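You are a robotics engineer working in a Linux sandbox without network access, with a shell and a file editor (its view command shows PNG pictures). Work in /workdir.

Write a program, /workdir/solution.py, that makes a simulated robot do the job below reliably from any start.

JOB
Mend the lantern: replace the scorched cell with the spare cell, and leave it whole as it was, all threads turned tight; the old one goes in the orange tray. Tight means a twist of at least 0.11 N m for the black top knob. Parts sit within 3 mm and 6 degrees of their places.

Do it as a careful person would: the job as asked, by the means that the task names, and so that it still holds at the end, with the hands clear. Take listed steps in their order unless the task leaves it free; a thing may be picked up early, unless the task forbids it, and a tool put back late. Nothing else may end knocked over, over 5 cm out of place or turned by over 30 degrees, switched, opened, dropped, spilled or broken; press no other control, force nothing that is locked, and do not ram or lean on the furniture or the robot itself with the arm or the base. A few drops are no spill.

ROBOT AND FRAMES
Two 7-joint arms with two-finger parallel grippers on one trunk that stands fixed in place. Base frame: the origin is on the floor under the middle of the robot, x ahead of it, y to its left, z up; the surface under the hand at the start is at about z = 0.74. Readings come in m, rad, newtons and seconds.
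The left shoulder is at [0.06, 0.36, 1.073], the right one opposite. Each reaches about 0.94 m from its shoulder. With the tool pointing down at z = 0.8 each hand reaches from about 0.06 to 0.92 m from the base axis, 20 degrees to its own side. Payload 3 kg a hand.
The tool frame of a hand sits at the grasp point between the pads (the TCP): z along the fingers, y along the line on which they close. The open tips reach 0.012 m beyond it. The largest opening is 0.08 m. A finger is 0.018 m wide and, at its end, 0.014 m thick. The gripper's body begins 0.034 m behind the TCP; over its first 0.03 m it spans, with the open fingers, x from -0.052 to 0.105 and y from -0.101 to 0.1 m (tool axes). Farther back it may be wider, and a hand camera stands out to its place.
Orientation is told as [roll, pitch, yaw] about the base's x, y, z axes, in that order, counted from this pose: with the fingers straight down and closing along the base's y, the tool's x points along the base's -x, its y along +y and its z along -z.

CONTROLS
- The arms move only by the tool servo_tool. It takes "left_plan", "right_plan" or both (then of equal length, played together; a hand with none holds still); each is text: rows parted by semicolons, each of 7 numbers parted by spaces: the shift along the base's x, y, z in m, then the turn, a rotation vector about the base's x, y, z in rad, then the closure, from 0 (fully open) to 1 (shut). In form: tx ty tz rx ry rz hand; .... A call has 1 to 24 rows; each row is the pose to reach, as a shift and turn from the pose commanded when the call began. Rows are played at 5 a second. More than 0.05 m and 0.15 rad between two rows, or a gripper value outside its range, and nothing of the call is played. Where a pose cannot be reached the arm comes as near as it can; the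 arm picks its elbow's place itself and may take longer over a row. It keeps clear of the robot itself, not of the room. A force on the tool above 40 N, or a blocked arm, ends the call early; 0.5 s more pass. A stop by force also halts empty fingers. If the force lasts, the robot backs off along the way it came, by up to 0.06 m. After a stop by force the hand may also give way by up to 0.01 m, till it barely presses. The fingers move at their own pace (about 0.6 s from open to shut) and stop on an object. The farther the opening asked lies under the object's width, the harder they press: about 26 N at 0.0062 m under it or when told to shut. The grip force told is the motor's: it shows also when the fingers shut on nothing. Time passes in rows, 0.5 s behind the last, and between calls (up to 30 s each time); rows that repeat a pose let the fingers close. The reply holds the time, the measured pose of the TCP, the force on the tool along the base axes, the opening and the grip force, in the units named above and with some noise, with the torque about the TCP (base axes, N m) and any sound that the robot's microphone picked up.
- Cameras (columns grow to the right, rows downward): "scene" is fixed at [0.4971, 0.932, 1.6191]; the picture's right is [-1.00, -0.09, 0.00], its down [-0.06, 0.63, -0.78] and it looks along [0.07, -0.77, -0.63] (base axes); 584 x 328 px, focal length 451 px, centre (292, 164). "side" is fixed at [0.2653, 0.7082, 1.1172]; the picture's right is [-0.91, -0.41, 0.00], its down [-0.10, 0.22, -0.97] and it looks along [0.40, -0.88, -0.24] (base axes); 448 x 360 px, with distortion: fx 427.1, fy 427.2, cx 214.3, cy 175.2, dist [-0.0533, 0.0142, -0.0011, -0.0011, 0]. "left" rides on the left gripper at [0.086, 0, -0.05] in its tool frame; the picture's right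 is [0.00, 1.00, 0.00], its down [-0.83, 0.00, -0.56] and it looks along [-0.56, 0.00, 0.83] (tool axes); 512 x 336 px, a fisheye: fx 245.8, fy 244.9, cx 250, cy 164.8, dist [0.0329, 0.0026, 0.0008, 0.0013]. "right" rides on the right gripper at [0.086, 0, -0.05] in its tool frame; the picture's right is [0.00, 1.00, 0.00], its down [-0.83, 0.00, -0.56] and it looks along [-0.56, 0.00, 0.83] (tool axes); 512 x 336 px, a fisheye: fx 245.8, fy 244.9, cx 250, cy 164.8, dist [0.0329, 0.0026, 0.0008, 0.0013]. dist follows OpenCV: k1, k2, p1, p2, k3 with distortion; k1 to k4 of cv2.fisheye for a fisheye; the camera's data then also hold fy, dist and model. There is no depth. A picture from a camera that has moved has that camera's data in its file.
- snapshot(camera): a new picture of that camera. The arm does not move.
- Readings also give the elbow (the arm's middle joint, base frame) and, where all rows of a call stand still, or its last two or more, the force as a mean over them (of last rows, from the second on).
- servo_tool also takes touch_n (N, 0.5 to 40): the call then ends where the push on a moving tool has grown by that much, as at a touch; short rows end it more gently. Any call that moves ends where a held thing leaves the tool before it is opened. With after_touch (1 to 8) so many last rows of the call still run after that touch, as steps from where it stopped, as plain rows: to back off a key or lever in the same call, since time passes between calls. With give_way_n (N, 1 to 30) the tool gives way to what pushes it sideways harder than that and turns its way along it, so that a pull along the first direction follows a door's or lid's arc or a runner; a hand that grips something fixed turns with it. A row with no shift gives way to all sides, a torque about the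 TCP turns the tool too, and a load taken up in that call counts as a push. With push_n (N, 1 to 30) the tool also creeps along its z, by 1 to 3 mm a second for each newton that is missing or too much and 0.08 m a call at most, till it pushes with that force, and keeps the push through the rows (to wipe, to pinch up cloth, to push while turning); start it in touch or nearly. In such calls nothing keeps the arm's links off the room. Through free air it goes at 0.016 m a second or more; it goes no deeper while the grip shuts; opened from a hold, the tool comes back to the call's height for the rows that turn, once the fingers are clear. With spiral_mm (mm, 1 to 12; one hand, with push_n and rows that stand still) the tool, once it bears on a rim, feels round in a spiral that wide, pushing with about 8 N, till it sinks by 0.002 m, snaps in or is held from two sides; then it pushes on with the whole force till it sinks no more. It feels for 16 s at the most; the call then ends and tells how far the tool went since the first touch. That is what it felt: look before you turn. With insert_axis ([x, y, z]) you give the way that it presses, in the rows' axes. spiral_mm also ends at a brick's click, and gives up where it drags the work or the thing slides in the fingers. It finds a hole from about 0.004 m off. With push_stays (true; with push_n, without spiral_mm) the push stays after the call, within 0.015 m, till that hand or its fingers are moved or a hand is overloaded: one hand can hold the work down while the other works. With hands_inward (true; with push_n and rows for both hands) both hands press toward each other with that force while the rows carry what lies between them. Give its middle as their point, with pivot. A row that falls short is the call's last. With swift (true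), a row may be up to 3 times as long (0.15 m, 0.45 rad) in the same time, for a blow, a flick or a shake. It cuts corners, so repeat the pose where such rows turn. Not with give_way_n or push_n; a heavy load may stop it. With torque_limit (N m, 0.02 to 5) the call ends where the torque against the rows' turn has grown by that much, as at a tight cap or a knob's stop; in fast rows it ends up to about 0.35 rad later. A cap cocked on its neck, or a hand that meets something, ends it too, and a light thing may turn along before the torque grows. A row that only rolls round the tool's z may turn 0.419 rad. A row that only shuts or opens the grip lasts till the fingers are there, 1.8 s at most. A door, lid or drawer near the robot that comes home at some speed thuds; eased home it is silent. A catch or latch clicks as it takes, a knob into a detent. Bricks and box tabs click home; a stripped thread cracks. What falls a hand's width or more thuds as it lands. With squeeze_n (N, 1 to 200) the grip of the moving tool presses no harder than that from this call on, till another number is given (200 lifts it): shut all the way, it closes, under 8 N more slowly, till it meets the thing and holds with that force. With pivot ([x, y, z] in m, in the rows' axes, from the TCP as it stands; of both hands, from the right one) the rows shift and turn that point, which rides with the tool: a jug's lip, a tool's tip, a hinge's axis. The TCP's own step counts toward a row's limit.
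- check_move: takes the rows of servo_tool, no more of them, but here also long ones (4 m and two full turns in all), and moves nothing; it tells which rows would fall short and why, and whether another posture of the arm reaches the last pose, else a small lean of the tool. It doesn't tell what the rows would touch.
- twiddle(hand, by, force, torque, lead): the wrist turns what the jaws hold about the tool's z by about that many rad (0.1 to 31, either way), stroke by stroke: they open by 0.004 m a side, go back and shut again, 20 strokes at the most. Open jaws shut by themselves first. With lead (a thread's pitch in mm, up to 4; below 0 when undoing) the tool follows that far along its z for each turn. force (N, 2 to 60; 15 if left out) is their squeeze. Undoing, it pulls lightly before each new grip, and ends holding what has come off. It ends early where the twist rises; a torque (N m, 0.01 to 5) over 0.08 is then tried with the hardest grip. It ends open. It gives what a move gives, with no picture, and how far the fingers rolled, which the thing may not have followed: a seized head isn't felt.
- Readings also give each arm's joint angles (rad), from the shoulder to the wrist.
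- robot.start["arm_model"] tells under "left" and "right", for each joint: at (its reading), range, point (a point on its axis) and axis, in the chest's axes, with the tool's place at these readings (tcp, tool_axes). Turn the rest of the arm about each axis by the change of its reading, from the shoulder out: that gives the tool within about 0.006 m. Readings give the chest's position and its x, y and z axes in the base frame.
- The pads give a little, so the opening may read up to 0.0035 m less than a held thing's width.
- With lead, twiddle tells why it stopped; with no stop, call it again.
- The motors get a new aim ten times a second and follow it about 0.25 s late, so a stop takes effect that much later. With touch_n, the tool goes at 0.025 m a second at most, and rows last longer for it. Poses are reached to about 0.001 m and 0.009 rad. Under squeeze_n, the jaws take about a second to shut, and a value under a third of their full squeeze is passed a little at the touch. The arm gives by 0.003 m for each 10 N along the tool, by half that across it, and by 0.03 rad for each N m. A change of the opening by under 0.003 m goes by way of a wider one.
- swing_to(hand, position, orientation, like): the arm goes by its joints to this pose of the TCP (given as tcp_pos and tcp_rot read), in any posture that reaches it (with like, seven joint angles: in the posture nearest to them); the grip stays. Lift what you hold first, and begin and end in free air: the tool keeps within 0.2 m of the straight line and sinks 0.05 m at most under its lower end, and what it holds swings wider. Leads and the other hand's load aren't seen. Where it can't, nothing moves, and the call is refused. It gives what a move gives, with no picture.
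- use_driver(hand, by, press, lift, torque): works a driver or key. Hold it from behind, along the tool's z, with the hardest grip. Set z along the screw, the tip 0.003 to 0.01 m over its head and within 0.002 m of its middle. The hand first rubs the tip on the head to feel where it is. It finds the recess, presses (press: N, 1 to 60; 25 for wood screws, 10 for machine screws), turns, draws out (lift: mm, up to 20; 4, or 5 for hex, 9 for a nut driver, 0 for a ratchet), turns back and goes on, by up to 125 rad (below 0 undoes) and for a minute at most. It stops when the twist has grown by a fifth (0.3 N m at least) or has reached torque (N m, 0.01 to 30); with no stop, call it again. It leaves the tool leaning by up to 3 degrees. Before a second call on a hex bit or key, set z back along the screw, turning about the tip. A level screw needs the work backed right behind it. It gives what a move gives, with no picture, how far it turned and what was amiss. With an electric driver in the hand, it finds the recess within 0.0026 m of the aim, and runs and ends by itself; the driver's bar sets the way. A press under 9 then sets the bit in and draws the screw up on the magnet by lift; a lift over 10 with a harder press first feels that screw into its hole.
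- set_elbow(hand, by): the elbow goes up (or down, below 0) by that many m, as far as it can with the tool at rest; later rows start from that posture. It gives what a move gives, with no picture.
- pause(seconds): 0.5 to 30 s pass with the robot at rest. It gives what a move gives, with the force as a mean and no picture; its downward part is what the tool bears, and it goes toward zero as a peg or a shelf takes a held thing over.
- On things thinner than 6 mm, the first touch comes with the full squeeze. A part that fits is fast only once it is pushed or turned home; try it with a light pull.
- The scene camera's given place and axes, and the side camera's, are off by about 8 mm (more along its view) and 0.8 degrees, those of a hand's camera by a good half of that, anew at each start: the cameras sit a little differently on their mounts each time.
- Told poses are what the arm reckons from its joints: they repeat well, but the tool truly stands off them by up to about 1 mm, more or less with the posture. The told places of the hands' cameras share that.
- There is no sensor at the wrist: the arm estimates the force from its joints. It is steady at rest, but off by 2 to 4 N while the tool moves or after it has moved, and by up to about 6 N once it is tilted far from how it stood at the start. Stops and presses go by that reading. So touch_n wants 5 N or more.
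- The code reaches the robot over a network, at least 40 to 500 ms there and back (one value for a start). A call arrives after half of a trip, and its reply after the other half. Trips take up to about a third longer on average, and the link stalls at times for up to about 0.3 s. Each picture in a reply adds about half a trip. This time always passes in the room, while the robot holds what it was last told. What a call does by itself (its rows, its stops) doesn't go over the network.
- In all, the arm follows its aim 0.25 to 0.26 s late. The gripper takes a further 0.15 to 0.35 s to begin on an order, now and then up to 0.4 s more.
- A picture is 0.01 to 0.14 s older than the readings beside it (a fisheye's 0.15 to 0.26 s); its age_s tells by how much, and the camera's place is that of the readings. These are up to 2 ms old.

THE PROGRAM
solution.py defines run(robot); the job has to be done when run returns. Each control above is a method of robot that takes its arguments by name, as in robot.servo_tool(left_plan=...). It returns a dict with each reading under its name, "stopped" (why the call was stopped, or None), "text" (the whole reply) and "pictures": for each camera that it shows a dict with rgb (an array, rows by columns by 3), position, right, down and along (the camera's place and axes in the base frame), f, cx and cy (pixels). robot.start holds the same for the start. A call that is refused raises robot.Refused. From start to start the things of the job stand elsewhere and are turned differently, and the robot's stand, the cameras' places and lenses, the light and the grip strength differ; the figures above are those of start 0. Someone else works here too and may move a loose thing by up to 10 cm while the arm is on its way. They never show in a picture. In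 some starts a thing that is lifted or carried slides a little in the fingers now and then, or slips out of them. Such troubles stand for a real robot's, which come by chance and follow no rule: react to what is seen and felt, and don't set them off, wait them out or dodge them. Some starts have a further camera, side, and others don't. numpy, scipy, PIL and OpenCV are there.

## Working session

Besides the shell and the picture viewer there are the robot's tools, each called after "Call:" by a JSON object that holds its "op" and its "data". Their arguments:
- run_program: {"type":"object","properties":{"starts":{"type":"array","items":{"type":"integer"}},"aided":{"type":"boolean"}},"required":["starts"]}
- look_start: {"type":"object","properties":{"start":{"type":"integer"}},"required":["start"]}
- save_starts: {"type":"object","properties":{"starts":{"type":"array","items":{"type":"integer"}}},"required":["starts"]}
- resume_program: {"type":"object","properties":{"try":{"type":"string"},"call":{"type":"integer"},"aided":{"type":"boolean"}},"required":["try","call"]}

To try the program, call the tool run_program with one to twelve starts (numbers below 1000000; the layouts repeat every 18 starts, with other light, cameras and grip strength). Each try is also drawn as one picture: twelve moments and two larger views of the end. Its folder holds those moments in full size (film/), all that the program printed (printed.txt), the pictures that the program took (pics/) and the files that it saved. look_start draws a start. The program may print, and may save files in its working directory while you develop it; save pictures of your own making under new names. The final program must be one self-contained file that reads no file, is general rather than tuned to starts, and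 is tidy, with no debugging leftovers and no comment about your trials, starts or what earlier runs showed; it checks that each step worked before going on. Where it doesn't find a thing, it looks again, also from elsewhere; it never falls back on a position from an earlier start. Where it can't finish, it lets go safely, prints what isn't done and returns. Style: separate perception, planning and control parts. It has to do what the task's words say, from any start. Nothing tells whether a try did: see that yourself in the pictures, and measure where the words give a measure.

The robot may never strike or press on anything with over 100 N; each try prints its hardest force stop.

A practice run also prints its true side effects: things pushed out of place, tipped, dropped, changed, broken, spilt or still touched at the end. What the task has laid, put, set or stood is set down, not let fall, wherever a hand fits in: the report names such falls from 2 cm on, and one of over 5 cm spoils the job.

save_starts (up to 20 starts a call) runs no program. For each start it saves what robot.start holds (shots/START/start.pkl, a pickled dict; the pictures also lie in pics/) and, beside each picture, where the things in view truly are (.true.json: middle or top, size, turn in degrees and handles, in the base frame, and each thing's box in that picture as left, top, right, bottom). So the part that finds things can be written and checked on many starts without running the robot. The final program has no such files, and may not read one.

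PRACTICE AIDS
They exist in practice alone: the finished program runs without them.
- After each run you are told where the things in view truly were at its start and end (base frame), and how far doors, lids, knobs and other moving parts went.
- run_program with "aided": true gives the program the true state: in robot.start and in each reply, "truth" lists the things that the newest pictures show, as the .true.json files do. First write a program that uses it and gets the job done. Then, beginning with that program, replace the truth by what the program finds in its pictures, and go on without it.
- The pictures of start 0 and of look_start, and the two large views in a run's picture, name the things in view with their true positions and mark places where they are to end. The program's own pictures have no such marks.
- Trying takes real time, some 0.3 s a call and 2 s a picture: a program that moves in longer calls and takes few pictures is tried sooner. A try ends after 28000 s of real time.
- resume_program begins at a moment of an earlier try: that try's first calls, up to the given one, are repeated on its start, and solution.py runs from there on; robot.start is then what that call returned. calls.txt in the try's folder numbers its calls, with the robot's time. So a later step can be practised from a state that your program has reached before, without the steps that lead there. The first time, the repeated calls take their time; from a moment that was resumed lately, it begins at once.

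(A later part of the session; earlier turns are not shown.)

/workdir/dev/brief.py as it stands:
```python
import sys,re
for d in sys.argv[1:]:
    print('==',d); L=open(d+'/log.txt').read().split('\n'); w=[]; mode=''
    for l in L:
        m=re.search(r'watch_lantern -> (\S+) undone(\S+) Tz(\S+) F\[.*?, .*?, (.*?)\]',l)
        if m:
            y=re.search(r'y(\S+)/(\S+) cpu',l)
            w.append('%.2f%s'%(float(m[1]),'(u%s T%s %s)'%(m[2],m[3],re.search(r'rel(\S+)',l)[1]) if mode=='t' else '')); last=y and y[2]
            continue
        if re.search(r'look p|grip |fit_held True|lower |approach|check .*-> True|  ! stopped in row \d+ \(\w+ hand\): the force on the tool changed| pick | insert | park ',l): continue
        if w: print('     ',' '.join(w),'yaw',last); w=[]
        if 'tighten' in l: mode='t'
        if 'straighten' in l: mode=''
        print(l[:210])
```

```bash
cd /workdir && python dev/brief.py runs/021_start3 runs/021_start8 runs/021_start13 runs/021_start14 | cut -c1-900
```

```text
== runs/021_start3
t0 c0 survey
t9 c7  calibrate
t39 c28 survey -> None mount[ 6.8 -1.3  1.7 -2.8  0.4  4.6] spare[1.7 -3.7 0.5] tray[3. -4.] foot[0. -0.7] y-1/-146 cpu5.0
t39 c28 take_off knob
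t57 c38   unscrew
      -0.00 -0.00 -0.00 -0.00 0.00 0.00 0.02 -0.00 0.01 0.00 0.00 0.00 0.03 0.00 0.02 0.00 -0.00 0.00 0.00 0.00 0.04 0.00 0.01 0.00 yaw -138
t200 c142    comes_off -> True  cpu0.3
t222 c154 take_off hood
t259 c177 take_off lamp deck
t298 c202 identify
t302 c205 dispose
t306 c206   calibrate
t388 c257 put_in spare cell
t447 c288 put_in lamp deck
t501 c322 put_in hood
t555 c358 screw_on
      -0.08 -0.00 0.00 -0.00 -0.05 -0.00 0.01 -0.00 0.01 -0.00 0.03 0.00 -0.00 -0.00 -0.02 -0.00 -0.05 -0.00 yaw -144
t720 c466  tighten
      0.00(u2.30 T0.04 188) -0.01(u2.31 T-0.02 188) 0.00(u2.16 T-0.05 179) 0.01(u2.00 T-0.03 171) 0.00(u1.85 T0.00 162) -0.01(u1.70 T-0.01 154) -0.00(u1.55 T0.06 145) -0.01(u1.41 T0.03 136) -0.00(u1.26 T-0.05 128) -0.01(u1.12 T-0.02 119) -0.00(u0.97 T-0.04 111) -0.00(u0.97 T-0.14 111) 0.00(u0.97 T0.03 111) 0.00(u0.82 T-0.01 102) -0.05(u0.72 T0.06 97) -0.12(u0.69 T0.04 96) -0.00(u0.54 T0.15 87) -0.00(u0.39 T0.24 81) -0.01(u0.26 T0.22 77) -0.01(u0.12 T0.29 71) -0.11(u0.07 T0.08 69) -0.01(u-0.07 T0.43 62) -0.01(u-0.06 T0.00 62) -0.00(u-0.06 T-0.02 62) -0.14(u-0.06 T0.00 61) -0.15(u-0.06 T-0.03 62) yaw 179
t787 c533   PRINT The knob is tight: it took about 0.13 N m.
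t790 c535 straighten
      -0.00 0.00 0.58 yaw -148
t802 c548 inspect
t802 c548  search hood
t810 c552  search hood -> None old[0.5 2.4 -4.9] tilt90/90 tray[2. 3.] foot[-0. -2.4] y1/-148 cpu0.5
t810 c552  search knob
t812 c555  search knob -> None old[0.5 2.4 -4.9] tilt90/90 tray[2. 3.] foot[0.1 -2.4] y1/-148 cpu0.4
t817 c556  search scorched cell
t822 c559  search scorched cell -> None old[0.2 -2.5 -4.9] tilt90/90 tray[1. -2.] foot[1.6 -3.4] y1/-148 cpu0.4
t822 c559  dispose
t822 c559 retire
t829 c561 PRINT The lantern is mended.

== runs/021_start8
t0 c0 survey
t12 c7  calibrate
t43 c28 survey -> None mount[ 6.6  2.4 -8.   3.9 -2.9 -1.3] spare[-1.5 -1.4 0.5] tray[0. -1.] foot[-0.3 -0.6] y0/-76 cpu4.3
t43 c28 take_off knob
t64 c40   unscrew
      -0.00 0.00 -0.00 0.00 0.00 0.00 -0.00 0.00 0.01 0.00 -0.00 -0.00 0.03 0.00 -0.00 0.00 0.00 -0.00 0.00 0.00 0.00 0.00 0.00 0.00 -0.00 0.00 yaw -73
t223 c151    comes_off -> True  cpu0.3
t245 c163 take_off hood
t288 c189 take_off lamp deck
t326 c211 identify
t330 c214 dispose
t372 c237 put_in spare cell
t431 c275 put_in lamp deck
t483 c305 put_in hood
t536 c337 screw_on
      -0.12 -0.00 -0.04 0.00 -0.06 -0.00 -0.00 -0.00 -0.02 -0.00 -0.03 -0.00 -0.05 -0.00 -0.02 -0.00 -0.00 -0.00 yaw -93
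t693 c430  tighten
      -0.03(u2.33 T-0.02 263) 0.00(u2.33 T0.06 263) 0.01(u2.17 T0.04 254) -0.01(u2.03 T0.15 246) -0.01(u1.89 T0.04 237) 0.00(u1.74 T-0.06 228) -0.00(u1.59 T0.19 220) -0.00(u1.44 T0.07 211) -0.00(u1.29 T0.09 202) -0.01(u1.14 T0.10 194) -0.01(u1.00 T0.12 185) 0.00(u1.00 T-0.05 185) -0.00(u1.00 T0.09 185) 0.01(u0.84 T0.10 177) -0.00(u0.69 T0.04 168) -0.00(u0.55 T0.15 161) -0.01(u0.40 T0.16 152) -0.10(u0.36 T0.19 150) -0.06(u0.27 T0.32 145) yaw -106
t746 c481   PRINT The knob is tight: it took about 0.15 N m.
t749 c483 straighten
      -0.01 -0.00 0.53 yaw -76
t759 c493 inspect
t759 c493  search hood
t762 c496  search hood -> None old[-0.5 2. -4.7] tilt90/90 tray[1. 1.] foot[-1.8 -0.7] y-1/-76 cpu0.4
t762 c496  search knob
t765 c499  search knob -> None old[-0.5 2. -4.7] tilt90/90 tray[1. 1.] foot[-1.6 -0.6] y-1/-76 cpu0.4
t765 c499  search scorched cell
t781 c508  search scorched cell -> None old[-1.3 -0.5 -4.6] tilt90/90 tray[-0. -1.] foot[-1.3 -0.6] y-0/-76 cpu2.8
t781 c508  dispose
t781 c508 retire
t789 c510 PRINT The lantern is mended.

== runs/021_start13
t0 c0 survey
t10 c7  calibrate
t41 c28 survey -> None mount[ 2.  -3.   4.4 -1.6 10.9  1.9] spare[-1.5 -0.2 0.5] tray[-3. -1.] foot[0.8 0.4] y1/-56 cpu4.2
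t41 c28 take_off knob
t65 c43   unscrew
      -0.00 -0.00 0.01 -0.00 0.00 -0.00 0.01 -0.00 -0.01 0.00 -0.00 0.00 -0.00 0.01 -0.00 0.00 -0.02 0.00 -0.00 0.00 -0.00 0.00 -0.00 0.01 0.00 0.00 yaw -57
t234 c156    comes_off -> True  cpu0.3
t255 c168 take_off hood
t301 c196 take_off lamp deck
t344 c221 identify
t349 c224 dispose
t354 c225   calibrate
t440 c271 put_in spare cell
t503 c307 put_in lamp deck
t556 c337 put_in hood
t608 c366 screw_on
      -0.06 -0.01 0.00 -0.00 -0.01 -0.00 -0.00 -0.00 -0.00 -0.00 -0.00 -0.00 0.00 -0.00 -0.00 -0.00 0.00 -0.00 yaw -60
t778 c470  tighten
      0.01(u2.29 T0.00 279) 0.00(u2.29 T-0.04 279) -0.00(u2.14 T-0.07 270) -0.00(u1.99 T0.08 262) -0.00(u1.85 T0.14 253) -0.01(u1.70 T0.23 246) -0.00(u1.55 T0.05 237) -0.00(u1.41 T0.17 228) -0.00(u1.26 T0.13 220) 0.00(u1.11 T0.08 211) -0.00(u0.96 T0.00 203) -0.00(u0.96 T0.13 203) 0.00(u0.96 T0.14 203) 0.00(u0.80 T0.13 195) -0.00(u0.66 T0.27 186) -0.04(u0.55 T0.17 180) -0.00(u0.40 T0.05 172) -0.01(u0.26 T0.37 168) -0.01(u0.12 T0.42 162) -0.15(u0.12 T0.07 162) -0.12(u0.09 T0.22 161) yaw -80
t830 c519   PRINT The knob is tight: it took about 0.14 N m.
t835 c521 straighten
      -0.00 0.00 0.43 yaw -56
t846 c531 inspect
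t846 c531  search hood
t849 c534  search hood -> None old[-2.  2.4 -4.3] tilt90/90 tray[0. 1.] foot[0.7 0.1] y0/-56 cpu0.4
t849 c534  search knob
t852 c537  search knob -> None old[-2.  2.4 -4.3] tilt90/90 tray[0. 1.] foot[0.4 0.1] y0/-56 cpu0.4
t857 c538  search scorched cell
t862 c541  search scorched cell -> None old[1.1 1.2 -4.4] tilt90/90 tray[3. -0.] foot[0.6 1.2] y0/-56 cpu0.4
t862 c541  dispose
t862 c541 retire
t869 c543 PRINT The lantern is mended.

== runs/021_start14
t0 c0 survey
t10 c7  calibrate
t38 c28 survey -> None mount[ -0.2  -4.4  -7.9  -2.7 -16.6  -3. ] spare[-1.3 1.3 0.5] tray[4. 2.] foot[-0.  1.1] y-0/-27 cpu4.3
t38 c28 take_off knob
t58 c40   unscrew
      0.00 0.00 0.00 0.01 0.00 0.00 0.01 0.00 -0.00 0.02 -0.00 -0.00 -0.00 0.01 -0.00 0.01 -0.00 0.01 0.00 0.04 -0.00 0.02 0.00 0.01 -0.01 0.07 yaw -16
t204 c150    comes_off -> True  cpu0.3
t224 c162 take_off hood
t261 c185 take_off lamp deck
t297 c208 identify
t301 c211 dispose
t346 c239 put_in spare cell
t402 c270 put_in lamp deck
t456 c306 put_in hood
t505 c337 screw_on
      -0.00 -0.00 -0.00 -0.00 0.00 -0.00 -0.06 -0.00 0.00 -0.00 -0.01 -0.00 0.02 -0.00 -0.02 0.00 -0.00 -0.01 yaw -20
t663 c444  tighten
      -0.01(u2.31 T0.15 261) 0.00(u2.31 T0.06 261) 0.01(u2.15 T0.03 251) -0.00(u2.00 T0.19 241) 0.01(u1.85 T0.05 233) -0.00(u1.70 T0.09 224) -0.00(u1.55 T0.16 216) -0.00(u1.40 T0.13 207) 0.00(u1.25 T0.10 199) -0.00(u1.10 T0.10 190) 0.00(u0.95 T0.11 181) -0.01(u0.96 T0.11 182) -0.00(u0.96 T0.02 182) 0.00(u0.80 T0.13 174) -0.01(u0.67 T0.26 166) -0.11(u0.63 T0.10 164) -0.01(u0.49 T0.30 156) -0.02(u0.35 T0.23 149) 0.00(u0.20 T0.20 147) -0.02(u0.07 T0.36 142) -0.05(u-0.03 T0.26 138) -0.10(u-0.08 T0.16 136) yaw -40
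t714 c498   PRINT The knob is tight: it took about 0.15 N m.
t718 c500 straighten
      -0.02 0.00 0.21 yaw -29
t728 c510 inspect
t728 c510  search hood
t731 c513  search hood -> None old[1.5 2.4 -4.6] tilt90/90 tray[3. 2.] foot[0.3 0.9] y0/-29 cpu0.4
t731 c513  search knob
t733 c516  search knob -> None old[1.5 2.4 -4.6] tilt90/90 tray[3. 2.] foot[0.2 1.2] y0/-29 cpu0.4
t733 c516  search scorched cell
t737 c519  search scorched cell -> None old[3.8 2.2 -4. ] tilt90/90 tray[1. 1.] foot[-0.9 2.1] y1/-29 cpu1.1
t737 c519  dispose
t737 c519 retire
t744 c521 PRINT The lantern is mended.
```

```bash
cd /workdir && for s in 3 8 14; do echo == $s; awk '/tighten/{f=1} /straighten/{f=0} f' runs/021_start$s/log.txt | grep -v 'look p' | cut -c1-200; done
```

```text
== 3
t720 c466  tighten
t721 c468   watch_lantern -> 0.0001 undone2.30 Tz0.04 F[-0.4, 2.1, -1.1] rel188 old[0.5 2.4 -4.9] tilt90/90 tray[2. 3.] foot[0.7 -1.3] y1/-145 cpu0.3
t724 c470   watch_lantern -> -0.0101 undone2.31 Tz-0.02 F[0.2, 0.6, 0.8] rel188 old[0.5 2.4 -4.9] tilt90/90 tray[2. 3.] foot[1.1 -1.8] y1/-145 cpu0.2
t729 c474   grip knob -> None w0.0282 cpu0.0
t731 c477   watch_lantern -> 0.0040 undone2.16 Tz-0.05 F[-1.9, 1.7, 8.2] rel179 old[0.5 2.4 -4.9] tilt90/90 tray[2. 3.] foot[1. -1.9] y1/-145 cpu0.3
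t733 c479   watch_lantern -> 0.0053 undone2.00 Tz-0.03 F[-3.4, 2.2, 9.0] rel171 old[0.5 2.4 -4.9] tilt90/90 tray[2. 3.] foot[0.6 -2.1] y1/-145 cpu0.2
t735 c481   watch_lantern -> 0.0038 undone1.85 Tz0.00 F[-2.2, 1.9, 8.5] rel162 old[0.5 2.4 -4.9] tilt90/90 tray[2. 3.] foot[0.6 -2.3] y2/-145 cpu0.3
t736 c483   watch_lantern -> -0.0061 undone1.70 Tz-0.01 F[-3.6, 3.6, 8.0] rel154 old[0.5 2.4 -4.9] tilt90/90 tray[2. 3.] foot[0.5 -2. ] y1/-145 cpu0.3
t738 c485   watch_lantern -> -0.0008 undone1.55 Tz0.06 F[-2.3, 4.5, 7.7] rel145 old[0.5 2.4 -4.9] tilt90/90 tray[2. 3.] foot[0.6 -2.2] y1/-145 cpu0.3
t740 c487   watch_lantern -> -0.0068 undone1.41 Tz0.03 F[-3.8, 3.9, 8.4] rel136 old[0.5 2.4 -4.9] tilt90/90 tray[2. 3.] foot[0.6 -1.9] y1/-145 cpu0.3
t742 c489   watch_lantern -> -0.0014 undone1.26 Tz-0.05 F[-1.6, 2.6, 9.8] rel128 old[0.5 2.4 -4.9] tilt90/90 tray[2. 3.] foot[1.1 -2.3] y1/-145 cpu0.2
t744 c491   watch_lantern -> -0.0076 undone1.12 Tz-0.02 F[-1.2, 2.4, 8.3] rel119 old[0.5 2.4 -4.9] tilt90/90 tray[2. 3.] foot[0.5 -1.9] y0/-145 cpu0.2
t746 c493   watch_lantern -> -0.0004 undone0.97 Tz-0.04 F[-3.5, 2.4, 8.9] rel111 old[0.5 2.4 -4.9] tilt90/90 tray[2. 3.] foot[0.8 -2. ] y0/-145 cpu0.2
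t748 c496   watch_lantern -> -0.0037 undone0.97 Tz-0.14 F[0.7, 1.1, 0.9] rel111 old[0.5 2.4 -4.9] tilt90/90 tray[2. 3.] foot[0.8 -1.8] y0/-145 cpu0.3
t751 c498   watch_lantern -> 0.0010 undone0.97 Tz0.03 F[0.4, -0.4, 0.6] rel111 old[0.5 2.4 -4.9] tilt90/90 tray[2. 3.] foot[0.7 -1.8] y0/-145 cpu0.2
t756 c502   grip knob -> None w0.0278 cpu0.0
t758 c505   watch_lantern -> 0.0021 undone0.82 Tz-0.01 F[-2.7, 2.1, 6.7] rel102 old[0.5 2.4 -4.9] tilt90/90 tray[2. 3.] foot[-0.1 -1. ] y0/-145 cpu0.3
t760 c507   watch_lantern -> -0.0496 undone0.72 Tz0.06 F[-1.0, 3.6, 7.0] rel97 old[0.5 2.4 -4.9] tilt90/90 tray[2. 3.] foot[0.3 -1.2] y0/-148 cpu0.2
t762 c509   watch_lantern -> -0.1223 undone0.69 Tz0.04 F[2.5, -1.7, 7.6] rel96 old[0.5 2.4 -4.9] tilt90/90 tray[2. 3.] foot[0.4 -2.2] y0/-155 cpu0.3
t763 c511   watch_lantern -> -0.0011 undone0.54 Tz0.15 F[1.3, -2.0, 6.9] rel87 old[0.5 2.4 -4.9] tilt90/90 tray[2. 3.] foot[0.4 -1.8] y0/-155 cpu0.2
t765 c513   watch_lantern -> -0.0010 undone0.39 Tz0.24 F[-0.2, -2.3, 5.9] rel81 old[0.5 2.4 -4.9] tilt90/90 tray[2. 3.] foot[0.4 -1.8] y0/-155 cpu0.2
t767 c515   watch_lantern -> -0.0148 undone0.26 Tz0.22 F[0.5, 0.6, 7.5] rel77 old[0.5 2.4 -4.9] tilt90/90 tray[2. 3.] foot[-0.1 -1.5] y0/-156 cpu0.2
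t769 c517   watch_lantern -> -0.0064 undone0.12 Tz0.29 F[-0.6, 2.4, 8.8] rel71 old[0.5 2.4 -4.9] tilt90/90 tray[2. 3.] foot[0.2 -1.7] y1/-157 cpu0.3
t771 c519   watch_lantern -> -0.1067 undone0.07 Tz0.08 F[-2.2, -0.3, 8.0] rel69 old[0.5 2.4 -4.9] tilt90/90 tray[2. 3.] foot[0.5 -2.3] y1/-163 cpu0.3
t772 c521   watch_lantern -> -0.0076 undone-0.07 Tz0.43 F[-2.2, 0.2, 8.1] rel62 old[0.5 2.4 -4.9] tilt90/90 tray[2. 3.] foot[0.1 -2. ] y0/-163 cpu0.3
t777 c524   watch_lantern -> -0.0119 undone-0.06 Tz0.00 F[0.7, 1.3, -0.3] rel62 old[0.5 2.4 -4.9] tilt90/90 tray[2. 3.] foot[-0.4 -2. ] y1/-164 cpu0.3
t779 c526   watch_lantern -> -0.0018 undone-0.06 Tz-0.02 F[0.4, 1.3, 1.2] rel62 old[0.5 2.4 -4.9] tilt90/90 tray[2. 3.] foot[-0.1 -2.3] y1/-164 cpu0.3
t782 c528   grip knob -> None w0.0282 cpu0.0
t785 c531   watch_lantern -> -0.1434 undone-0.06 Tz0.00 F[2.7, 0.9, 6.0] rel61 old[0.5 2.4 -4.9] tilt90/90 tray[2. 3.] foot[0.1 -1.8] y0/-172 cpu0.3
t787 c533   watch_lantern -> -0.1496 undone-0.06 Tz-0.03 F[2.9, -3.1, 7.5] rel62 old[0.5 2.4 -4.9] tilt90/90 tray[2. 3.] foot[-0.2 -2.1] y1/179 cpu0.3
t787 c533   PRINT The knob is tight: it took about 0.13 N m.
== 8
t693 c430  tighten
t695 c432   watch_lantern -> -0.0311 undone2.33 Tz-0.02 F[0.3, -0.8, -1.9] rel263 old[-0.5 2. -4.7] tilt90/90 tray[1. 1.] foot[-0.9 -0.4] y-0/-95 cpu0.3
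t697 c434   watch_lantern -> 0.0005 undone2.33 Tz0.06 F[0.0, -0.7, -1.6] rel263 old[-0.5 2. -4.7] tilt90/90 tray[1. 1.] foot[-1. -0.3] y-0/-95 cpu0.3
t703 c439   grip knob -> None w0.0274 cpu0.0
t706 c442   watch_lantern -> 0.0068 undone2.17 Tz0.04 F[-5.9, -2.1, 9.9] rel254 old[-0.5 2. -4.7] tilt90/90 tray[1. 1.] foot[-0. -0.5] y0/-95 cpu0.3
t708 c444   watch_lantern -> -0.0061 undone2.03 Tz0.15 F[-5.0, -0.5, 7.4] rel246 old[-0.5 2. -4.7] tilt90/90 tray[1. 1.] foot[-1.2 -0.5] y-0/-95 cpu0.2
t710 c446   watch_lantern -> -0.0070 undone1.89 Tz0.04 F[-2.5, 0.1, 7.2] rel237 old[-0.5 2. -4.7] tilt90/90 tray[1. 1.] foot[-1.5 -0.2] y-1/-95 cpu0.3
t712 c448   watch_lantern -> 0.0001 undone1.74 Tz-0.06 F[-3.1, -2.1, 5.6] rel228 old[-0.5 2. -4.7] tilt90/90 tray[1. 1.] foot[-1.4 -0.2] y-1/-95 cpu0.2
t714 c450   watch_lantern -> -0.0001 undone1.59 Tz0.19 F[-1.1, 1.6, 7.8] rel220 old[-0.5 2. -4.7] tilt90/90 tray[1. 1.] foot[-1.3 -0.4] y-1/-95 cpu0.2
t716 c452   watch_lantern -> -0.0007 undone1.44 Tz0.07 F[-1.3, -0.2, 7.2] rel211 old[-0.5 2. -4.7] tilt90/90 tray[1. 1.] foot[-1.2 -0.3] y-1/-95 cpu0.3
t718 c454   watch_lantern -> -0.0008 undone1.29 Tz0.09 F[-0.8, 0.9, 8.1] rel202 old[-0.5 2. -4.7] tilt90/90 tray[1. 1.] foot[-1.2 -0.3] y-1/-95 cpu0.2
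t720 c456   watch_lantern -> -0.0061 undone1.14 Tz0.10 F[1.7, -0.5, 7.4] rel194 old[-0.5 2. -4.7] tilt90/90 tray[1. 1.] foot[-1.2 -0.3] y-1/-95 cpu0.2
t721 c458   watch_lantern -> -0.0073 undone1.00 Tz0.12 F[1.8, 3.8, 6.1] rel185 old[-0.5 2. -4.7] tilt90/90 tray[1. 1.] foot[-1.1 -0.7] y-1/-95 cpu0.3
t725 c461   watch_lantern -> 0.0049 undone1.00 Tz-0.05 F[0.4, -0.7, -0.6] rel185 old[-0.5 2. -4.7] tilt90/90 tray[1. 1.] foot[-1.1 -0.7] y-1/-95 cpu0.2
t727 c463   watch_lantern -> -0.0003 undone1.00 Tz0.09 F[0.5, -0.2, -1.2] rel185 old[-0.5 2. -4.7] tilt90/90 tray[1. 1.] foot[-1.3 -0.7] y-1/-95 cpu0.2
t733 c468   grip knob -> None w0.0280 cpu0.0
t736 c471   watch_lantern -> 0.0066 undone0.84 Tz0.10 F[-4.2, -2.4, 8.7] rel177 old[-0.5 2. -4.7] tilt90/90 tray[1. 1.] foot[-1. -0.4] y-1/-95 cpu0.2
t738 c473   watch_lantern -> -0.0018 undone0.69 Tz0.04 F[-3.0, -2.2, 8.8] rel168 old[-0.5 2. -4.7] tilt90/90 tray[1. 1.] foot[-1. -0.3] y-1/-95 cpu0.3
t740 c475   watch_lantern -> -0.0027 undone0.55 Tz0.15 F[-2.3, -0.4, 8.7] rel161 old[-0.5 2. -4.7] tilt90/90 tray[1. 1.] foot[-0.3 -0.4] y-0/-96 cpu0.2
t742 c477   watch_lantern -> -0.0064 undone0.40 Tz0.16 F[-0.2, 2.2, 7.8] rel152 old[-0.5 2. -4.7] tilt90/90 tray[1. 1.] foot[-1.6 -0.3] y-0/-96 cpu0.3
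t744 c479   watch_lantern -> -0.1043 undone0.36 Tz0.19 F[2.7, -1.3, 7.9] rel150 old[-0.5 2. -4.7] tilt90/90 tray[1. 1.] foot[-1.3 -1. ] y-0/-102 cpu0.2
t746 c481   watch_lantern -> -0.0648 undone0.27 Tz0.32 F[-1.4, -2.6, 8.7] rel145 old[-0.5 2. -4.7] tilt90/90 tray[1. 1.] foot[-1.3 -0.3] y-0/-106 cpu0.2
t746 c481   PRINT The knob is tight: it took about 0.15 N m.
== 14
t663 c444  tighten
t665 c446   watch_lantern -> -0.0148 undone2.31 Tz0.15 F[0.1, 1.2, 1.5] rel261 old[1.5 2.4 -4.6] tilt90/90 tray[3. 2.] foot[-0.2 1.4] y0/-22 cpu0.3
t667 c448   watch_lantern -> 0.0035 undone2.31 Tz0.06 F[0.1, -1.1, 0.9] rel261 old[1.5 2.4 -4.6] tilt90/90 tray[3. 2.] foot[0. 1.2] y0/-22 cpu0.3
t672 c453   grip knob -> None w0.0278 cpu0.0
t674 c456   watch_lantern -> 0.0123 undone2.15 Tz0.03 F[-2.1, -4.7, 10.4] rel251 old[1.5 2.4 -4.6] tilt90/90 tray[3. 2.] foot[0.2 1.6] y1/-22 cpu0.3
t676 c458   watch_lantern -> -0.0042 undone2.00 Tz0.19 F[-1.8, -4.5, 12.0] rel241 old[1.5 2.4 -4.6] tilt90/90 tray[3. 2.] foot[0.4 1.9] y-0/-21 cpu0.3
t678 c460   watch_lantern -> 0.0080 undone1.85 Tz0.05 F[-1.0, -4.4, 10.9] rel233 old[1.5 2.4 -4.6] tilt90/90 tray[3. 2.] foot[0.4 1.1] y0/-21 cpu0.3
t680 c462   watch_lantern -> -0.0014 undone1.70 Tz0.09 F[-2.1, -5.3, 11.1] rel224 old[1.5 2.4 -4.6] tilt90/90 tray[3. 2.] foot[0.5 0.9] y0/-21 cpu0.3
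t682 c464   watch_lantern -> -0.0013 undone1.55 Tz0.16 F[-0.8, -3.9, 9.2] rel216 old[1.5 2.4 -4.6] tilt90/90 tray[3. 2.] foot[0.3 1. ] y0/-21 cpu0.3
t684 c466   watch_lantern -> -0.0014 undone1.40 Tz0.13 F[-0.1, -3.6, 8.3] rel207 old[1.5 2.4 -4.6] tilt90/90 tray[3. 2.] foot[0.5 0.8] y0/-21 cpu0.3
t685 c468   watch_lantern -> 0.0002 undone1.25 Tz0.10 F[-2.5, -4.6, 9.4] rel199 old[1.5 2.4 -4.6] tilt90/90 tray[3. 2.] foot[-0.2 1.1] y0/-21 cpu0.3
t687 c470   watch_lantern -> -0.0014 undone1.10 Tz0.10 F[-1.2, -3.0, 8.2] rel190 old[1.5 2.4 -4.6] tilt90/90 tray[3. 2.] foot[-0.2 1. ] y0/-21 cpu0.3
t689 c472   watch_lantern -> 0.0013 undone0.95 Tz0.11 F[-0.3, -2.2, 8.3] rel181 old[1.5 2.4 -4.6] tilt90/90 tray[3. 2.] foot[-0.2 1. ] y0/-21 cpu0.3
t692 c475   watch_lantern -> -0.0076 undone0.96 Tz0.11 F[0.2, -0.2, 0.1] rel182 old[1.5 2.4 -4.6] tilt90/90 tray[3. 2.] foot[0.3 1.4] y1/-22 cpu0.3
t694 c477   watch_lantern -> -0.0026 undone0.96 Tz0.02 F[0.1, -1.1, 0.7] rel182 old[1.5 2.4 -4.6] tilt90/90 tray[3. 2.] foot[0.3 1.3] y1/-22 cpu0.3
t697 c479   grip knob -> None w0.0280 cpu0.0
t700 c482   watch_lantern -> 0.0049 undone0.80 Tz0.13 F[-1.8, -3.8, 11.3] rel174 old[1.5 2.4 -4.6] tilt90/90 tray[3. 2.] foot[0.6 2.2] y1/-22 cpu0.3
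t702 c484   watch_lantern -> -0.0118 undone0.67 Tz0.26 F[-3.8, -3.6, 12.7] rel166 old[1.5 2.4 -4.6] tilt90/90 tray[3. 2.] foot[0.5 2. ] y1/-23 cpu0.3
t703 c486   watch_lantern -> -0.1130 undone0.63 Tz0.10 F[-1.1, 1.2, 11.0] rel164 old[1.5 2.4 -4.6] tilt90/90 tray[3. 2.] foot[0.2 1.5] y1/-29 cpu0.3
t705 c488   watch_lantern -> -0.0060 undone0.49 Tz0.30 F[-0.2, 2.5, 10.2] rel156 old[1.5 2.4 -4.6] tilt90/90 tray[3. 2.] foot[0.2 1.4] y0/-29 cpu0.3
t707 c490   watch_lantern -> -0.0154 undone0.35 Tz0.23 F[0.5, 1.1, 9.0] rel149 old[1.5 2.4 -4.6] tilt90/90 tray[3. 2.] foot[0.6 1.9] y0/-30 cpu0.3
t709 c492   watch_lantern -> 0.0034 undone0.20 Tz0.20 F[-0.8, 0.0, 9.7] rel147 old[1.5 2.4 -4.6] tilt90/90 tray[3. 2.] foot[0. 1.5] y1/-30 cpu0.3
t710 c494   watch_lantern -> -0.0186 undone0.07 Tz0.36 F[0.2, 0.8, 9.7] rel142 old[1.5 2.4 -4.6] tilt90/90 tray[3. 2.] foot[0.3 1. ] y1/-31 cpu0.3
t712 c496   watch_lantern -> -0.0526 undone-0.03 Tz0.26 F[2.1, -0.7, 8.4] rel138 old[1.5 2.4 -4.6] tilt90/90 tray[3. 2.] foot[0.4 1.1] y1/-34 cpu0.2
t714 c498   watch_lantern -> -0.1046 undone-0.08 Tz0.16 F[0.0, 0.2, 7.7] rel136 old[1.5 2.4 -4.6] tilt90/90 tray[3. 2.] foot[0.8 1.2] y1/-40 cpu0.3
t714 c498   PRINT The knob is tight: it took about 0.15 N m.
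```

```bash
cd /workdir && python dev/brief.py runs/021_start1 runs/021_start2 runs/021_start7 runs/021_start10 runs/021_start11 runs/021_start12 runs/021_start16 runs/021_start17 | grep -v -E 'search (hood|knob|scorched cell)$|survey$|calibrate|take_off|put_in|dispose|identify|retire|inspect' | cut -c1-800
```

```text
== runs/021_start1
t43 c28 survey -> None mount[-1.6  4.  -4.8 -1.7  2.7 -5.7] spare[-0.2 -0.4 0.5] tray[1. -0.] foot[0.7 -0.9] y-0/-75 cpu4.1
t62 c38   unscrew
      -0.00 0.00 0.00 0.00 0.00 -0.00 0.01 -0.00 0.01 -0.00 0.01 0.00 0.00 -0.00 0.01 0.00 0.01 0.00 0.02 0.00 0.02 0.00 0.02 0.00 0.02 0.00 yaw -67
t227 c148    comes_off -> True  cpu0.3
t560 c341 screw_on
      -0.10 -0.00 0.00 -0.00 -0.01 -0.00 0.00 -0.00 -0.01 -0.00 -0.01 0.00 0.01 -0.00 0.02 -0.00 -0.01 -0.00 yaw -71
t737 c450  tighten
      -0.00(u2.30 T-0.08 255) -0.00(u2.30 T-0.04 255) -0.00(u2.15 T-0.10 246) -0.00(u2.00 T-0.21 238) 0.00(u1.85 T-0.09 229) 0.00(u1.70 T0.01 221) -0.00(u1.55 T-0.10 213) -0.00(u1.41 T-0.04 204) -0.00(u1.26 T-0.19 195) 0.00(u1.10 T-0.15 187) -0.01(u0.96 T-0.05 178) -0.00(u0.96 T-0.11 178) 0.00(u0.96 T-0.13 178) 0.00(u0.81 T-0.08 169) -0.00(u0.66 T-0.05 161) -0.00(u0.51 T0.06 152) -0.02(u0.39 T-0.01 146) -0.00(u0.24 T0.37 139) -0.04(u0.13 T0.18 133) -0.12(u0.10 T0.05 132) -0.13(u0.08 T0.09 132) yaw -91
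t798 c505   PRINT The knob is tight: it took about 0.19 N m.
t802 c507 straighten
      -0.00 -0.00 0.29 yaw -75
t817 c521  search hood -> None old[0.5 -0.2 -4.7] tilt90/90 tray[2. 0.] foot[-0.2 -0.9] y-0/-75 cpu0.5
t820 c524  search knob -> None old[0. -0. -4.7] tilt90/90 tray[1. 0.] foot[-0.3 -0.8] y-0/-75 cpu0.5
t824 c527  search scorched cell -> None old[0.8 0.4 -4.8] tilt90/90 tray[2. 1.] foot[0.1 -0.1] y-0/-75 cpu0.5
t831 c529 PRINT The lantern is mended.

== runs/021_start2
t36 c28 survey -> None mount[  5.2  -3.2 -13.5  -1.9   8.5 -11.6] spare[-0.9 2.3 0.5] tray[-2. 6.] foot[0.7 1.2] y0/-125 cpu4.4
t54 c41   unscrew
      -0.00 0.00 -0.00 0.00 0.00 0.00 0.01 0.00 0.02 0.00 -0.00 0.00 0.00 0.00 0.00 0.00 0.01 -0.00 0.01 0.00 -0.00 0.00 0.00 0.00 -0.00 0.00 yaw -120
t193 c152    comes_off -> True  cpu0.3
t466 c329    check hood -> False knob[-1.9 0.6 -0.1] hood[2.1 0.5 -0.2] old[-1.3 1.1 -3.9] tilt90/90 foot[-0.7 1.8] y1/-121 cpu0.8
t469 c332    check hood -> False knob[-1.9 0.6 -0.1] hood[0.8 0.8 -0.3] old[-1.3 1.1 -3.9] tilt90/90 foot[-0.7 1.8] y1/-121 cpu0.3
t516 c365 screw_on
      0.00 0.00 -0.04 -0.00 0.01 0.01 -0.01 -0.00 -0.01 0.00 0.02 0.00 0.01 0.00 -0.02 0.00 -0.00 0.00 yaw -122
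t664 c472  tighten
      0.00(u2.30 T-0.05 258) 0.02(u2.28 T-0.08 258) 0.01(u2.13 T0.04 249) 0.00(u1.97 T0.09 241) 0.00(u1.82 T-0.04 232) -0.00(u1.67 T0.03 224) -0.00(u1.53 T-0.11 215) -0.00(u1.38 T-0.02 206) 0.00(u1.23 T0.05 198) -0.00(u1.08 T-0.12 189) -0.00(u0.93 T0.06 181) -0.01(u0.94 T-0.06 181) -0.00(u0.94 T0.02 181) 0.01(u0.78 T0.07 172) -0.00(u0.63 T0.16 164) -0.05(u0.54 T0.06 160) -0.01(u0.39 T0.30 153) 0.00(u0.24 T0.25 146) -0.00(u0.09 T0.28 139) -0.01(u-0.05 T0.29 133) -0.07(u-0.13 T0.20 130) yaw -129
t707 c521   PRINT The knob is tight: it took about 0.26 N m.
t711 c523 straighten
t716 c526  search hood -> None old[-1.3 1.1 -3.9] tilt90/90 tray[1. -1.] foot[0.9 1.3] y1/-130 cpu0.4
t718 c529  search knob -> None old[-1.3 1.1 -3.9] tilt90/90 tray[1. -1.] foot[1. 1.2] y1/-130 cpu0.4
t726 c533  search scorched cell -> None old[-0.8 1. -4.8] tilt90/90 tray[2. -1.] foot[1. 1.2] y1/-130 cpu0.3
t732 c535 PRINT The lantern is mended.

== runs/021_start7
t44 c28 survey -> None mount[ 4.3  1.7  7.4  3.6 -2.7  6.6] spare[-0.6 -0.9 0.5] tray[-1. 1.] foot[-0.5 0.4] y1/-104 cpu4.1
t66 c40   unscrew
      -0.00 0.00 -0.00 0.00 -0.00 -0.00 -0.02 0.00 -0.00 0.00 -0.00 0.00 -0.00 0.00 -0.01 0.00 -0.00 0.00 -0.01 0.00 -0.01 0.00 -0.01 0.00 yaw -105
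t226 c140    comes_off -> True  cpu0.3
t284 c171     ! stopped in row 14 (right hand): the held thing left the tool; the comm [] [0.6196, 0.0994, 0.8745] [-1.1, 0.0, 0.0]
t284 c171 PRINT Trouble: the hood has slipped out of the fingers.
t288 c175  search hood -> None knob[-1.3 -0.1 -0.2] hood[-1.3 -0.2 -0.3] spare[-0.3 -0.5 0.5] tray[-1. -0.] foot[-1.  0.6] y0/-105 cpu1.4
t542 c319     ! stopped in row 7 (right hand): the held thing left the tool; the comma [] [0.6404, 0.0674, 0.9735] [-0.2, -1.0, 0.3]
t542 c319 PRINT Trouble: the hood has slipped out of the fingers.
t545 c323  search hood -> None knob[-0.6 1.6 -0.1] hood[-1.1 0.6 -0.2] old[-2.1 1. -4.5] tilt90/90 tray[-0. -0.] foot[-0.8 0.9] y-0/-105 cpu1.5
t602 c353 screw_on
      0.01 0.00 -0.01 0.00 -0.02 0.00 -0.02 0.00 -0.01 0.00 -0.01 0.00 -0.01 0.00 -0.01 0.00 -0.01 0.00 yaw -110
t779 c455  tighten
      -0.00(u2.30 T0.19 209) -0.00(u2.30 T-0.02 209) -0.00(u2.15 T0.27 202) 0.00(u2.00 T-0.01 193) -0.00(u1.85 T0.01 185) 0.00(u1.70 T-0.09 176) -0.00(u1.55 T0.14 168) 0.00(u1.40 T0.06 159) 0.00(u1.25 T0.04 151) 0.00(u1.10 T0.00 142) -0.00(u0.95 T0.21 134) -0.00(u0.95 T0.02 133) -0.00(u0.96 T0.16 133) 0.00(u0.80 T0.30 125) -0.00(u0.65 T0.16 116) -0.00(u0.50 T0.16 108) -0.00(u0.36 T0.29 100) -0.02(u0.22 T0.39 92) -0.10(u0.17 T0.25 90) -0.05(u0.07 T0.45 85) yaw -120
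t837 c505   PRINT The knob is tight: it took about 0.30 N m.
t840 c507 straighten
      -0.01 0.01 0.28 yaw -104
t862 c521  search hood -> None old[-2.5 3.2 -4.6] tilt90/90 tray[-1. 2.] foot[-1.  0.5] y0/-104 cpu0.6
t865 c524  search knob -> None old[-1.7 3.3 -4.6] tilt90/90 tray[0. 2.] foot[-0.9 0.5] y0/-104 cpu0.5
t882 c533  search scorched cell -> None old[2.1 -0.4 -4. ] tilt90/90 tray[0. -1.] foot[-0.4 -0.3] y0/-104 cpu3.5
t891 c535 PRINT The lantern is mended.

== runs/021_start10
t44 c28 survey -> None mount[ 3.6  2.5  2.5 -1.2  9.8 -4.5] spare[0.2 0.6 0.5] tray[2. 1.] foot[-0.9 0.6] y-0/-101 cpu4.3
t64 c39   unscrew
      -0.00 0.00 -0.00 0.00 -0.00 0.00 0.00 -0.00 0.00 -0.00 0.00 -0.00 -0.00 -0.00 -0.00 -0.00 0.00 -0.00 -0.01 0.00 -0.00 0.00 0.01 0.00 yaw -102
t231 c150    comes_off -> True  cpu0.3
t520 c315    check hood -> False knob[-0.9 -1.1 -0.1] hood[-0.3 0.4 -0.2] old[-0.3 3.2 -4.4] tilt90/90 foot[0.1 0.5] y0/-102 cpu0.9
t574 c345 screw_on
      -0.02 0.00 -0.00 0.00 -0.00 0.00 -0.00 0.00 -0.00 0.00 -0.00 -0.00 -0.01 -0.00 -0.00 0.00 -0.00 0.00 yaw -103
t755 c454  tighten
      0.00(u2.30 T-0.05 197) -0.00(u2.30 T-0.18 197) 0.00(u2.15 T-0.42 188) -0.00(u2.00 T0.00 179) 0.00(u1.85 T-0.14 171) 0.00(u1.70 T-0.22 162) -0.00(u1.55 T-0.18 154) -0.00(u1.40 T0.00 145) -0.00(u1.25 T-0.28 137) -0.00(u1.10 T-0.18 128) -0.00(u0.96 T-0.08 119) 0.01(u0.95 T-0.16 120) -0.00(u0.95 T-0.26 120) 0.00(u0.80 T-0.15 111) -0.02(u0.67 T0.04 104) -0.00(u0.52 T-0.11 95) -0.02(u0.39 T0.07 88) -0.02(u0.27 T0.07 82) -0.03(u0.14 T-0.06 75) -0.05(u0.04 T0.07 74) -0.09(u-0.02 T0.04 73) -0.04(u-0.13 T0.02 73) -0.01(u-0.13 T0.03 74) -0.00(u-0.12 T-0.26 74) -0.06(u-0.21 T0.09 73) -0.11(u-0.25 T0.07 73) yaw -129
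t838 c526   PRINT The knob is tight: it took about 0.22 N m.
t842 c528 straighten
      -0.01 0.00 0.48 yaw -102
t863 c542  search hood -> None old[-0.3 3.2 -4.4] tilt90/90 tray[1. 2.] foot[-0.9 0.2] y-0/-102 cpu0.4
t866 c545  search knob -> None old[-0.3 3.2 -4.4] tilt90/90 tray[1. 2.] foot[-0.9 0.3] y-0/-102 cpu0.4
t870 c548  search scorched cell -> None old[-0.8 1.6 -4.4] tilt90/90 tray[0. 0.] foot[-0.9 0.3] y-0/-102 cpu0.3
t877 c550 PRINT The lantern is mended.

== runs/021_start11
t46 c28 survey -> None mount[ 0.7  2.1  0.7 -1.5  3.9  0.8] spare[-0.1 0.  0.5] tray[1. -1.] foot[0.1 0.4] y-0/-93 cpu4.4
t74 c43   unscrew
      -0.00 -0.00 0.00 -0.00 -0.01 -0.00 0.01 -0.00 0.01 -0.00 0.00 -0.00 0.00 -0.00 0.01 -0.00 0.03 -0.00 0.02 -0.00 0.01 0.00 0.02 -0.00 yaw -87
t246 c144    comes_off -> True  cpu0.3
t559 c301    check lamp deck -> False knob[-2.2 0.9 -0.1] hood[-0. -0.9 -0.2] deck[-0.5 -0.1 0.1] old[-1.5 2.8 -4.5] tilt90/90 tray[0. 2.] foot[0.3 -0.8] y1/-88 cpu0.6
t559 c301 PRINT Trouble: the right arm has no way there.
t559 c301   clear_way lamp deck
t723 c387 screw_on
      -0.11 0.00 -0.01 0.00 -0.01 0.00 -0.01 0.00 -0.01 0.00 -0.01 0.00 -0.01 0.00 -0.01 0.00 -0.01 0.00 yaw -95
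t913 c490  tighten
      0.00(u2.30 T0.06 188) -0.00(u2.30 T0.14 188) 0.01(u2.14 T0.10 180) -0.00(u2.00 T0.00 171) -0.00(u1.85 T0.06 162) -0.00(u1.70 T0.12 153) 0.00(u1.54 T-0.04 145) -0.00(u1.39 T0.00 136) 0.00(u1.24 T0.16 128) 0.00(u1.09 T0.07 119) 0.00(u0.94 T0.16 110) -0.02(u0.97 T0.12 111) -0.00(u0.97 T-0.07 111) -0.00(u0.82 T-0.01 103) 0.00(u0.67 T-0.08 95) -0.00(u0.52 T0.05 86) -0.00(u0.37 T0.26 78) 0.00(u0.22 T0.26 77) -0.00(u0.07 T0.24 75) -0.09(u0.01 T0.38 73) -0.05(u-0.08 T0.35 68) yaw -104
t981 c542   PRINT The knob is tight: it took about 0.28 N m.
t987 c544 straighten
      -0.00 -0.00 0.19 yaw -93
t1004 c557  search hood -> None old[-1.2 1.4 -4.5] tilt90/90 tray[0. 0.] foot[-1.  0.1] y-0/-93 cpu0.5
t1007 c560  search knob -> None old[-1.2 1.4 -4.5] tilt90/90 tray[0. 0.] foot[-1.  0.1] y-0/-93 cpu0.6
t1018 c564  search scorched cell -> None old[1.1 0.5 -4.4] tilt90/90 tray[3. -1.] foot[-0.6 0. ] y0/-93 cpu0.5
t1026 c566 PRINT The lantern is mended.

== runs/021_start12
t37 c28 survey -> None mount[ 0.9 -2.1 -2.7 -3.5 11.2  5.4] spare[-0.3 -1.3 0.5] tray[0. -0.] foot[1.2 0.2] y0/-68 cpu4.5
t57 c40   unscrew
      0.00 -0.00 0.00 -0.00 -0.00 0.00 -0.00 0.00 0.00 0.00 0.00 0.00 -0.00 0.00 0.00 0.00 -0.01 0.00 -0.00 0.00 0.01 0.01 0.01 0.01 yaw -66
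t197 c145    comes_off -> True  cpu0.3
t328 c229    ! stopped in row 24 (right hand): the held thing left the tool; the comm [] [0.7973, -0.1104, 0.8284] [1.5, 2.5, 0.5]
t328 c229 PRINT Trouble: the scorched cell has slipped out of the fingers.
t335 c233  search scorched cell -> None knob[0.6 -0.6 -0.1] hood[1.1 0.2 -0.4] deck[-0.1 0.2 0.1] old[0. -0.6 0. ] tilt90/90 spare[0.4 -0.1 0.5] tray[1. -1.] foot[0.4 0.3] y0/-65 cpu1.5
t534 c362 screw_on
      -0.01 -0.01 -0.00 -0.00 0.00 0.00 -0.01 -0.00 -0.00 -0.00 -0.01 -0.00 -0.01 -0.00 -0.01 -0.00 -0.01 -0.00 yaw -70
t693 c472  tighten
      0.00(u2.30 T0.11 188) 0.01(u2.29 T0.09 188) 0.00(u2.14 T0.07 180) -0.00(u1.99 T0.03 171) -0.00(u1.84 T0.00 163) -0.00(u1.69 T0.04 154) 0.00(u1.54 T0.10 145) 0.00(u1.39 T-0.03 137) -0.00(u1.24 T0.14 128) 0.00(u1.09 T-0.03 119) -0.00(u0.94 T0.14 111) -0.00(u0.94 T0.05 111) -0.00(u0.95 T0.07 111) 0.01(u0.79 T0.03 102) -0.09(u0.73 T0.24 99) -0.01(u0.58 T0.04 92) -0.01(u0.44 T0.21 89) -0.02(u0.30 T-0.02 85) -0.00(u0.16 T0.27 78) -0.08(u0.08 T0.13 74) -0.09(u0.02 T0.34 72) yaw -86
t738 c521   PRINT The knob is tight: it took about 0.21 N m.
t742 c523 straighten
      -0.01 -0.00 0.32 yaw -69
t754 c536  search hood -> None old[0.  2.5 -4.6] tilt90/90 tray[3. 2.] foot[1. -0.8] y0/-69 cpu0.3
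t756 c539  search knob -> None old[0.  2.5 -4.6] tilt90/90 tray[3. 2.] foot[1. -0.7] y0/-69 cpu0.4
t759 c542  search scorched cell -> None old[-0.5 -0.6 -4.7] tilt90/90 tray[2. -1.] foot[1. -0.7] y0/-69 cpu0.3
t765 c544 PRINT The lantern is mended.

== runs/021_start16
t37 c28 survey -> None mount[-7.   2.  -2.1 -2.6  4.   6.6] spare[0.2 1.2 0.5] tray[27. 19.] foot[0.1 0.8] y-1/-61 cpu4.6
t53 c38   unscrew
      -0.00 0.00 0.01 0.00 0.00 0.01 -0.01 0.00 -0.01 0.01 -0.01 0.01 -0.02 0.01 -0.02 0.01 0.00 0.01 -0.01 0.01 -0.01 0.01 -0.02 0.01 -0.01 0.01 yaw -62
t189 c150    comes_off -> True  cpu0.3
t318 c240  check tray -> False knob[-0.4 1.8 -0.2] hood[-0.1 1. -0.5] old*[-0.3 0.5 0.9] tilt59/60 spare[-0.1 -1.2 0.4] tray[0. 1.] foot[0.1 -0.4] y-0/-62 cpu1.8
t360 c265 PRINT Trouble: the spare cell has slipped out of the fingers.
t361 c266  search spare cell
t364 c269  search spare cell -> None knob[-0.4 3.7 -0.2] hood[0.1 0.9 -0.3] deck[0.7 1. 0.3] old[2.3 3.3 -4.5] tilt90/90 spare[-0.2 0.5 0.5] tray[3. 3.] foot[-0.2 0.6] y0/-62 cpu0.7
t507 c374 screw_on
      -0.01 -0.01 0.00 -0.01 0.01 -0.01 0.01 -0.01 0.01 -0.00 0.01 -0.01 0.03 -0.01 0.01 -0.01 -0.00 -0.01 yaw -61
t647 c475  tighten
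      -0.02(u2.32 T0.11 257) 0.01(u2.31 T0.32 257) 0.02(u2.14 T0.04 246) -0.00(u2.00 T0.05 237) -0.01(u1.85 T-0.14 229) -0.00(u1.71 T0.15 220) -0.00(u1.56 T-0.03 211) 0.00(u1.41 T0.08 202) -0.00(u1.26 T0.07 194) -0.00(u1.11 T0.09 185) -0.00(u0.96 T0.01 177) -0.01(u0.97 T0.04 176) -0.01(u0.98 T0.11 176) -0.04(u0.87 T0.24 171) -0.00(u0.72 T0.36 162) -0.03(u0.60 T0.23 156) -0.05(u0.50 T0.36 150) -0.10(u0.45 T0.61 148) yaw -76
t684 c520   PRINT The knob is tight: it took about 0.38 N m.
t687 c522 straighten
      -0.01 -0.00 0.25 yaw -62
t700 c538  search hood -> None old[5.  3.6 -4.4] tilt90/90 tray[6. 3.] foot[0.4 1. ] y-0/-62 cpu0.4
t702 c541  search knob -> None old[5.  3.6 -4.4] tilt90/90 tray[6. 3.] foot[-0.4 1.2] y-0/-62 cpu0.3
t706 c544  search scorched cell -> None old[-0.4 2.5 -5.2] tilt90/90 tray[1. 2.] foot[-0.4 1.2] y-0/-62 cpu0.3
t712 c546 PRINT The lantern is mended.

== runs/021_start17
t39 c28 survey -> None mount[-1.2  1.1  1.5  3.1 -2.3  3.5] spare[1.2 -0.9 0.5] tray[4. -1.] foot[0.5 -0.6] y-0/-69 cpu4.7
t60 c42   unscrew
      0.00 0.00 0.00 -0.00 0.00 -0.00 0.00 -0.00 0.01 0.00 0.01 0.00 0.02 0.00 0.01 0.00 0.01 0.00 0.01 -0.00 0.01 0.01 0.01 0.01 -0.00 0.01 yaw -63
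t212 c156    comes_off -> True  cpu0.3
t509 c346 screw_on
      0.03 -0.01 -0.01 -0.01 0.00 -0.01 0.00 -0.01 -0.00 -0.00 0.00 -0.01 -0.00 -0.00 -0.01 -0.00 0.01 -0.01 yaw -65
t672 c458  tighten
      0.01(u2.29 T0.08 262) 0.00(u2.29 T0.12 262) -0.01(u2.15 T0.07 254) -0.00(u2.00 T0.24 246) -0.00(u1.85 T0.24 237) -0.00(u1.70 T0.20 229) -0.00(u1.55 T0.30 220) -0.00(u1.41 T0.20 211) 0.00(u1.25 T0.18 203) -0.00(u1.10 T0.23 194) 0.00(u0.95 T0.27 185) -0.00(u0.95 T0.16 185) -0.00(u0.95 T0.39 185) 0.00(u0.80 T0.10 177) -0.00(u0.66 T0.27 169) -0.02(u0.53 T0.30 161) -0.00(u0.38 T0.22 154) -0.01(u0.24 T0.33 149) -0.00(u0.09 T0.25 149) -0.01(u-0.06 T0.26 145) -0.09(u-0.11 T0.53 144) -0.12(u-0.14 T0.45 143) yaw -81
t722 c510   PRINT The knob is tight: it took about 0.20 N m.
t725 c512 straighten
      -0.01 0.00 0.20 yaw -70
t740 c528  search hood -> None old[-0.5 -0.2 -3.9] tilt90/90 tray[1. -1.] foot[0.7 -1.7] y0/-70 cpu0.4
t742 c531  search knob -> None old[-0.5 -0.2 -3.9] tilt90/90 tray[1. -1.] foot[0.6 -1.7] y0/-70 cpu0.4
t746 c534  search scorched cell -> None old[17.1 3.4 -4. ] tilt90/90 tray[2. 0.] foot[0.4 -1.2] y0/-70 cpu1.4
t754 c536 PRINT The lantern is mended.
```

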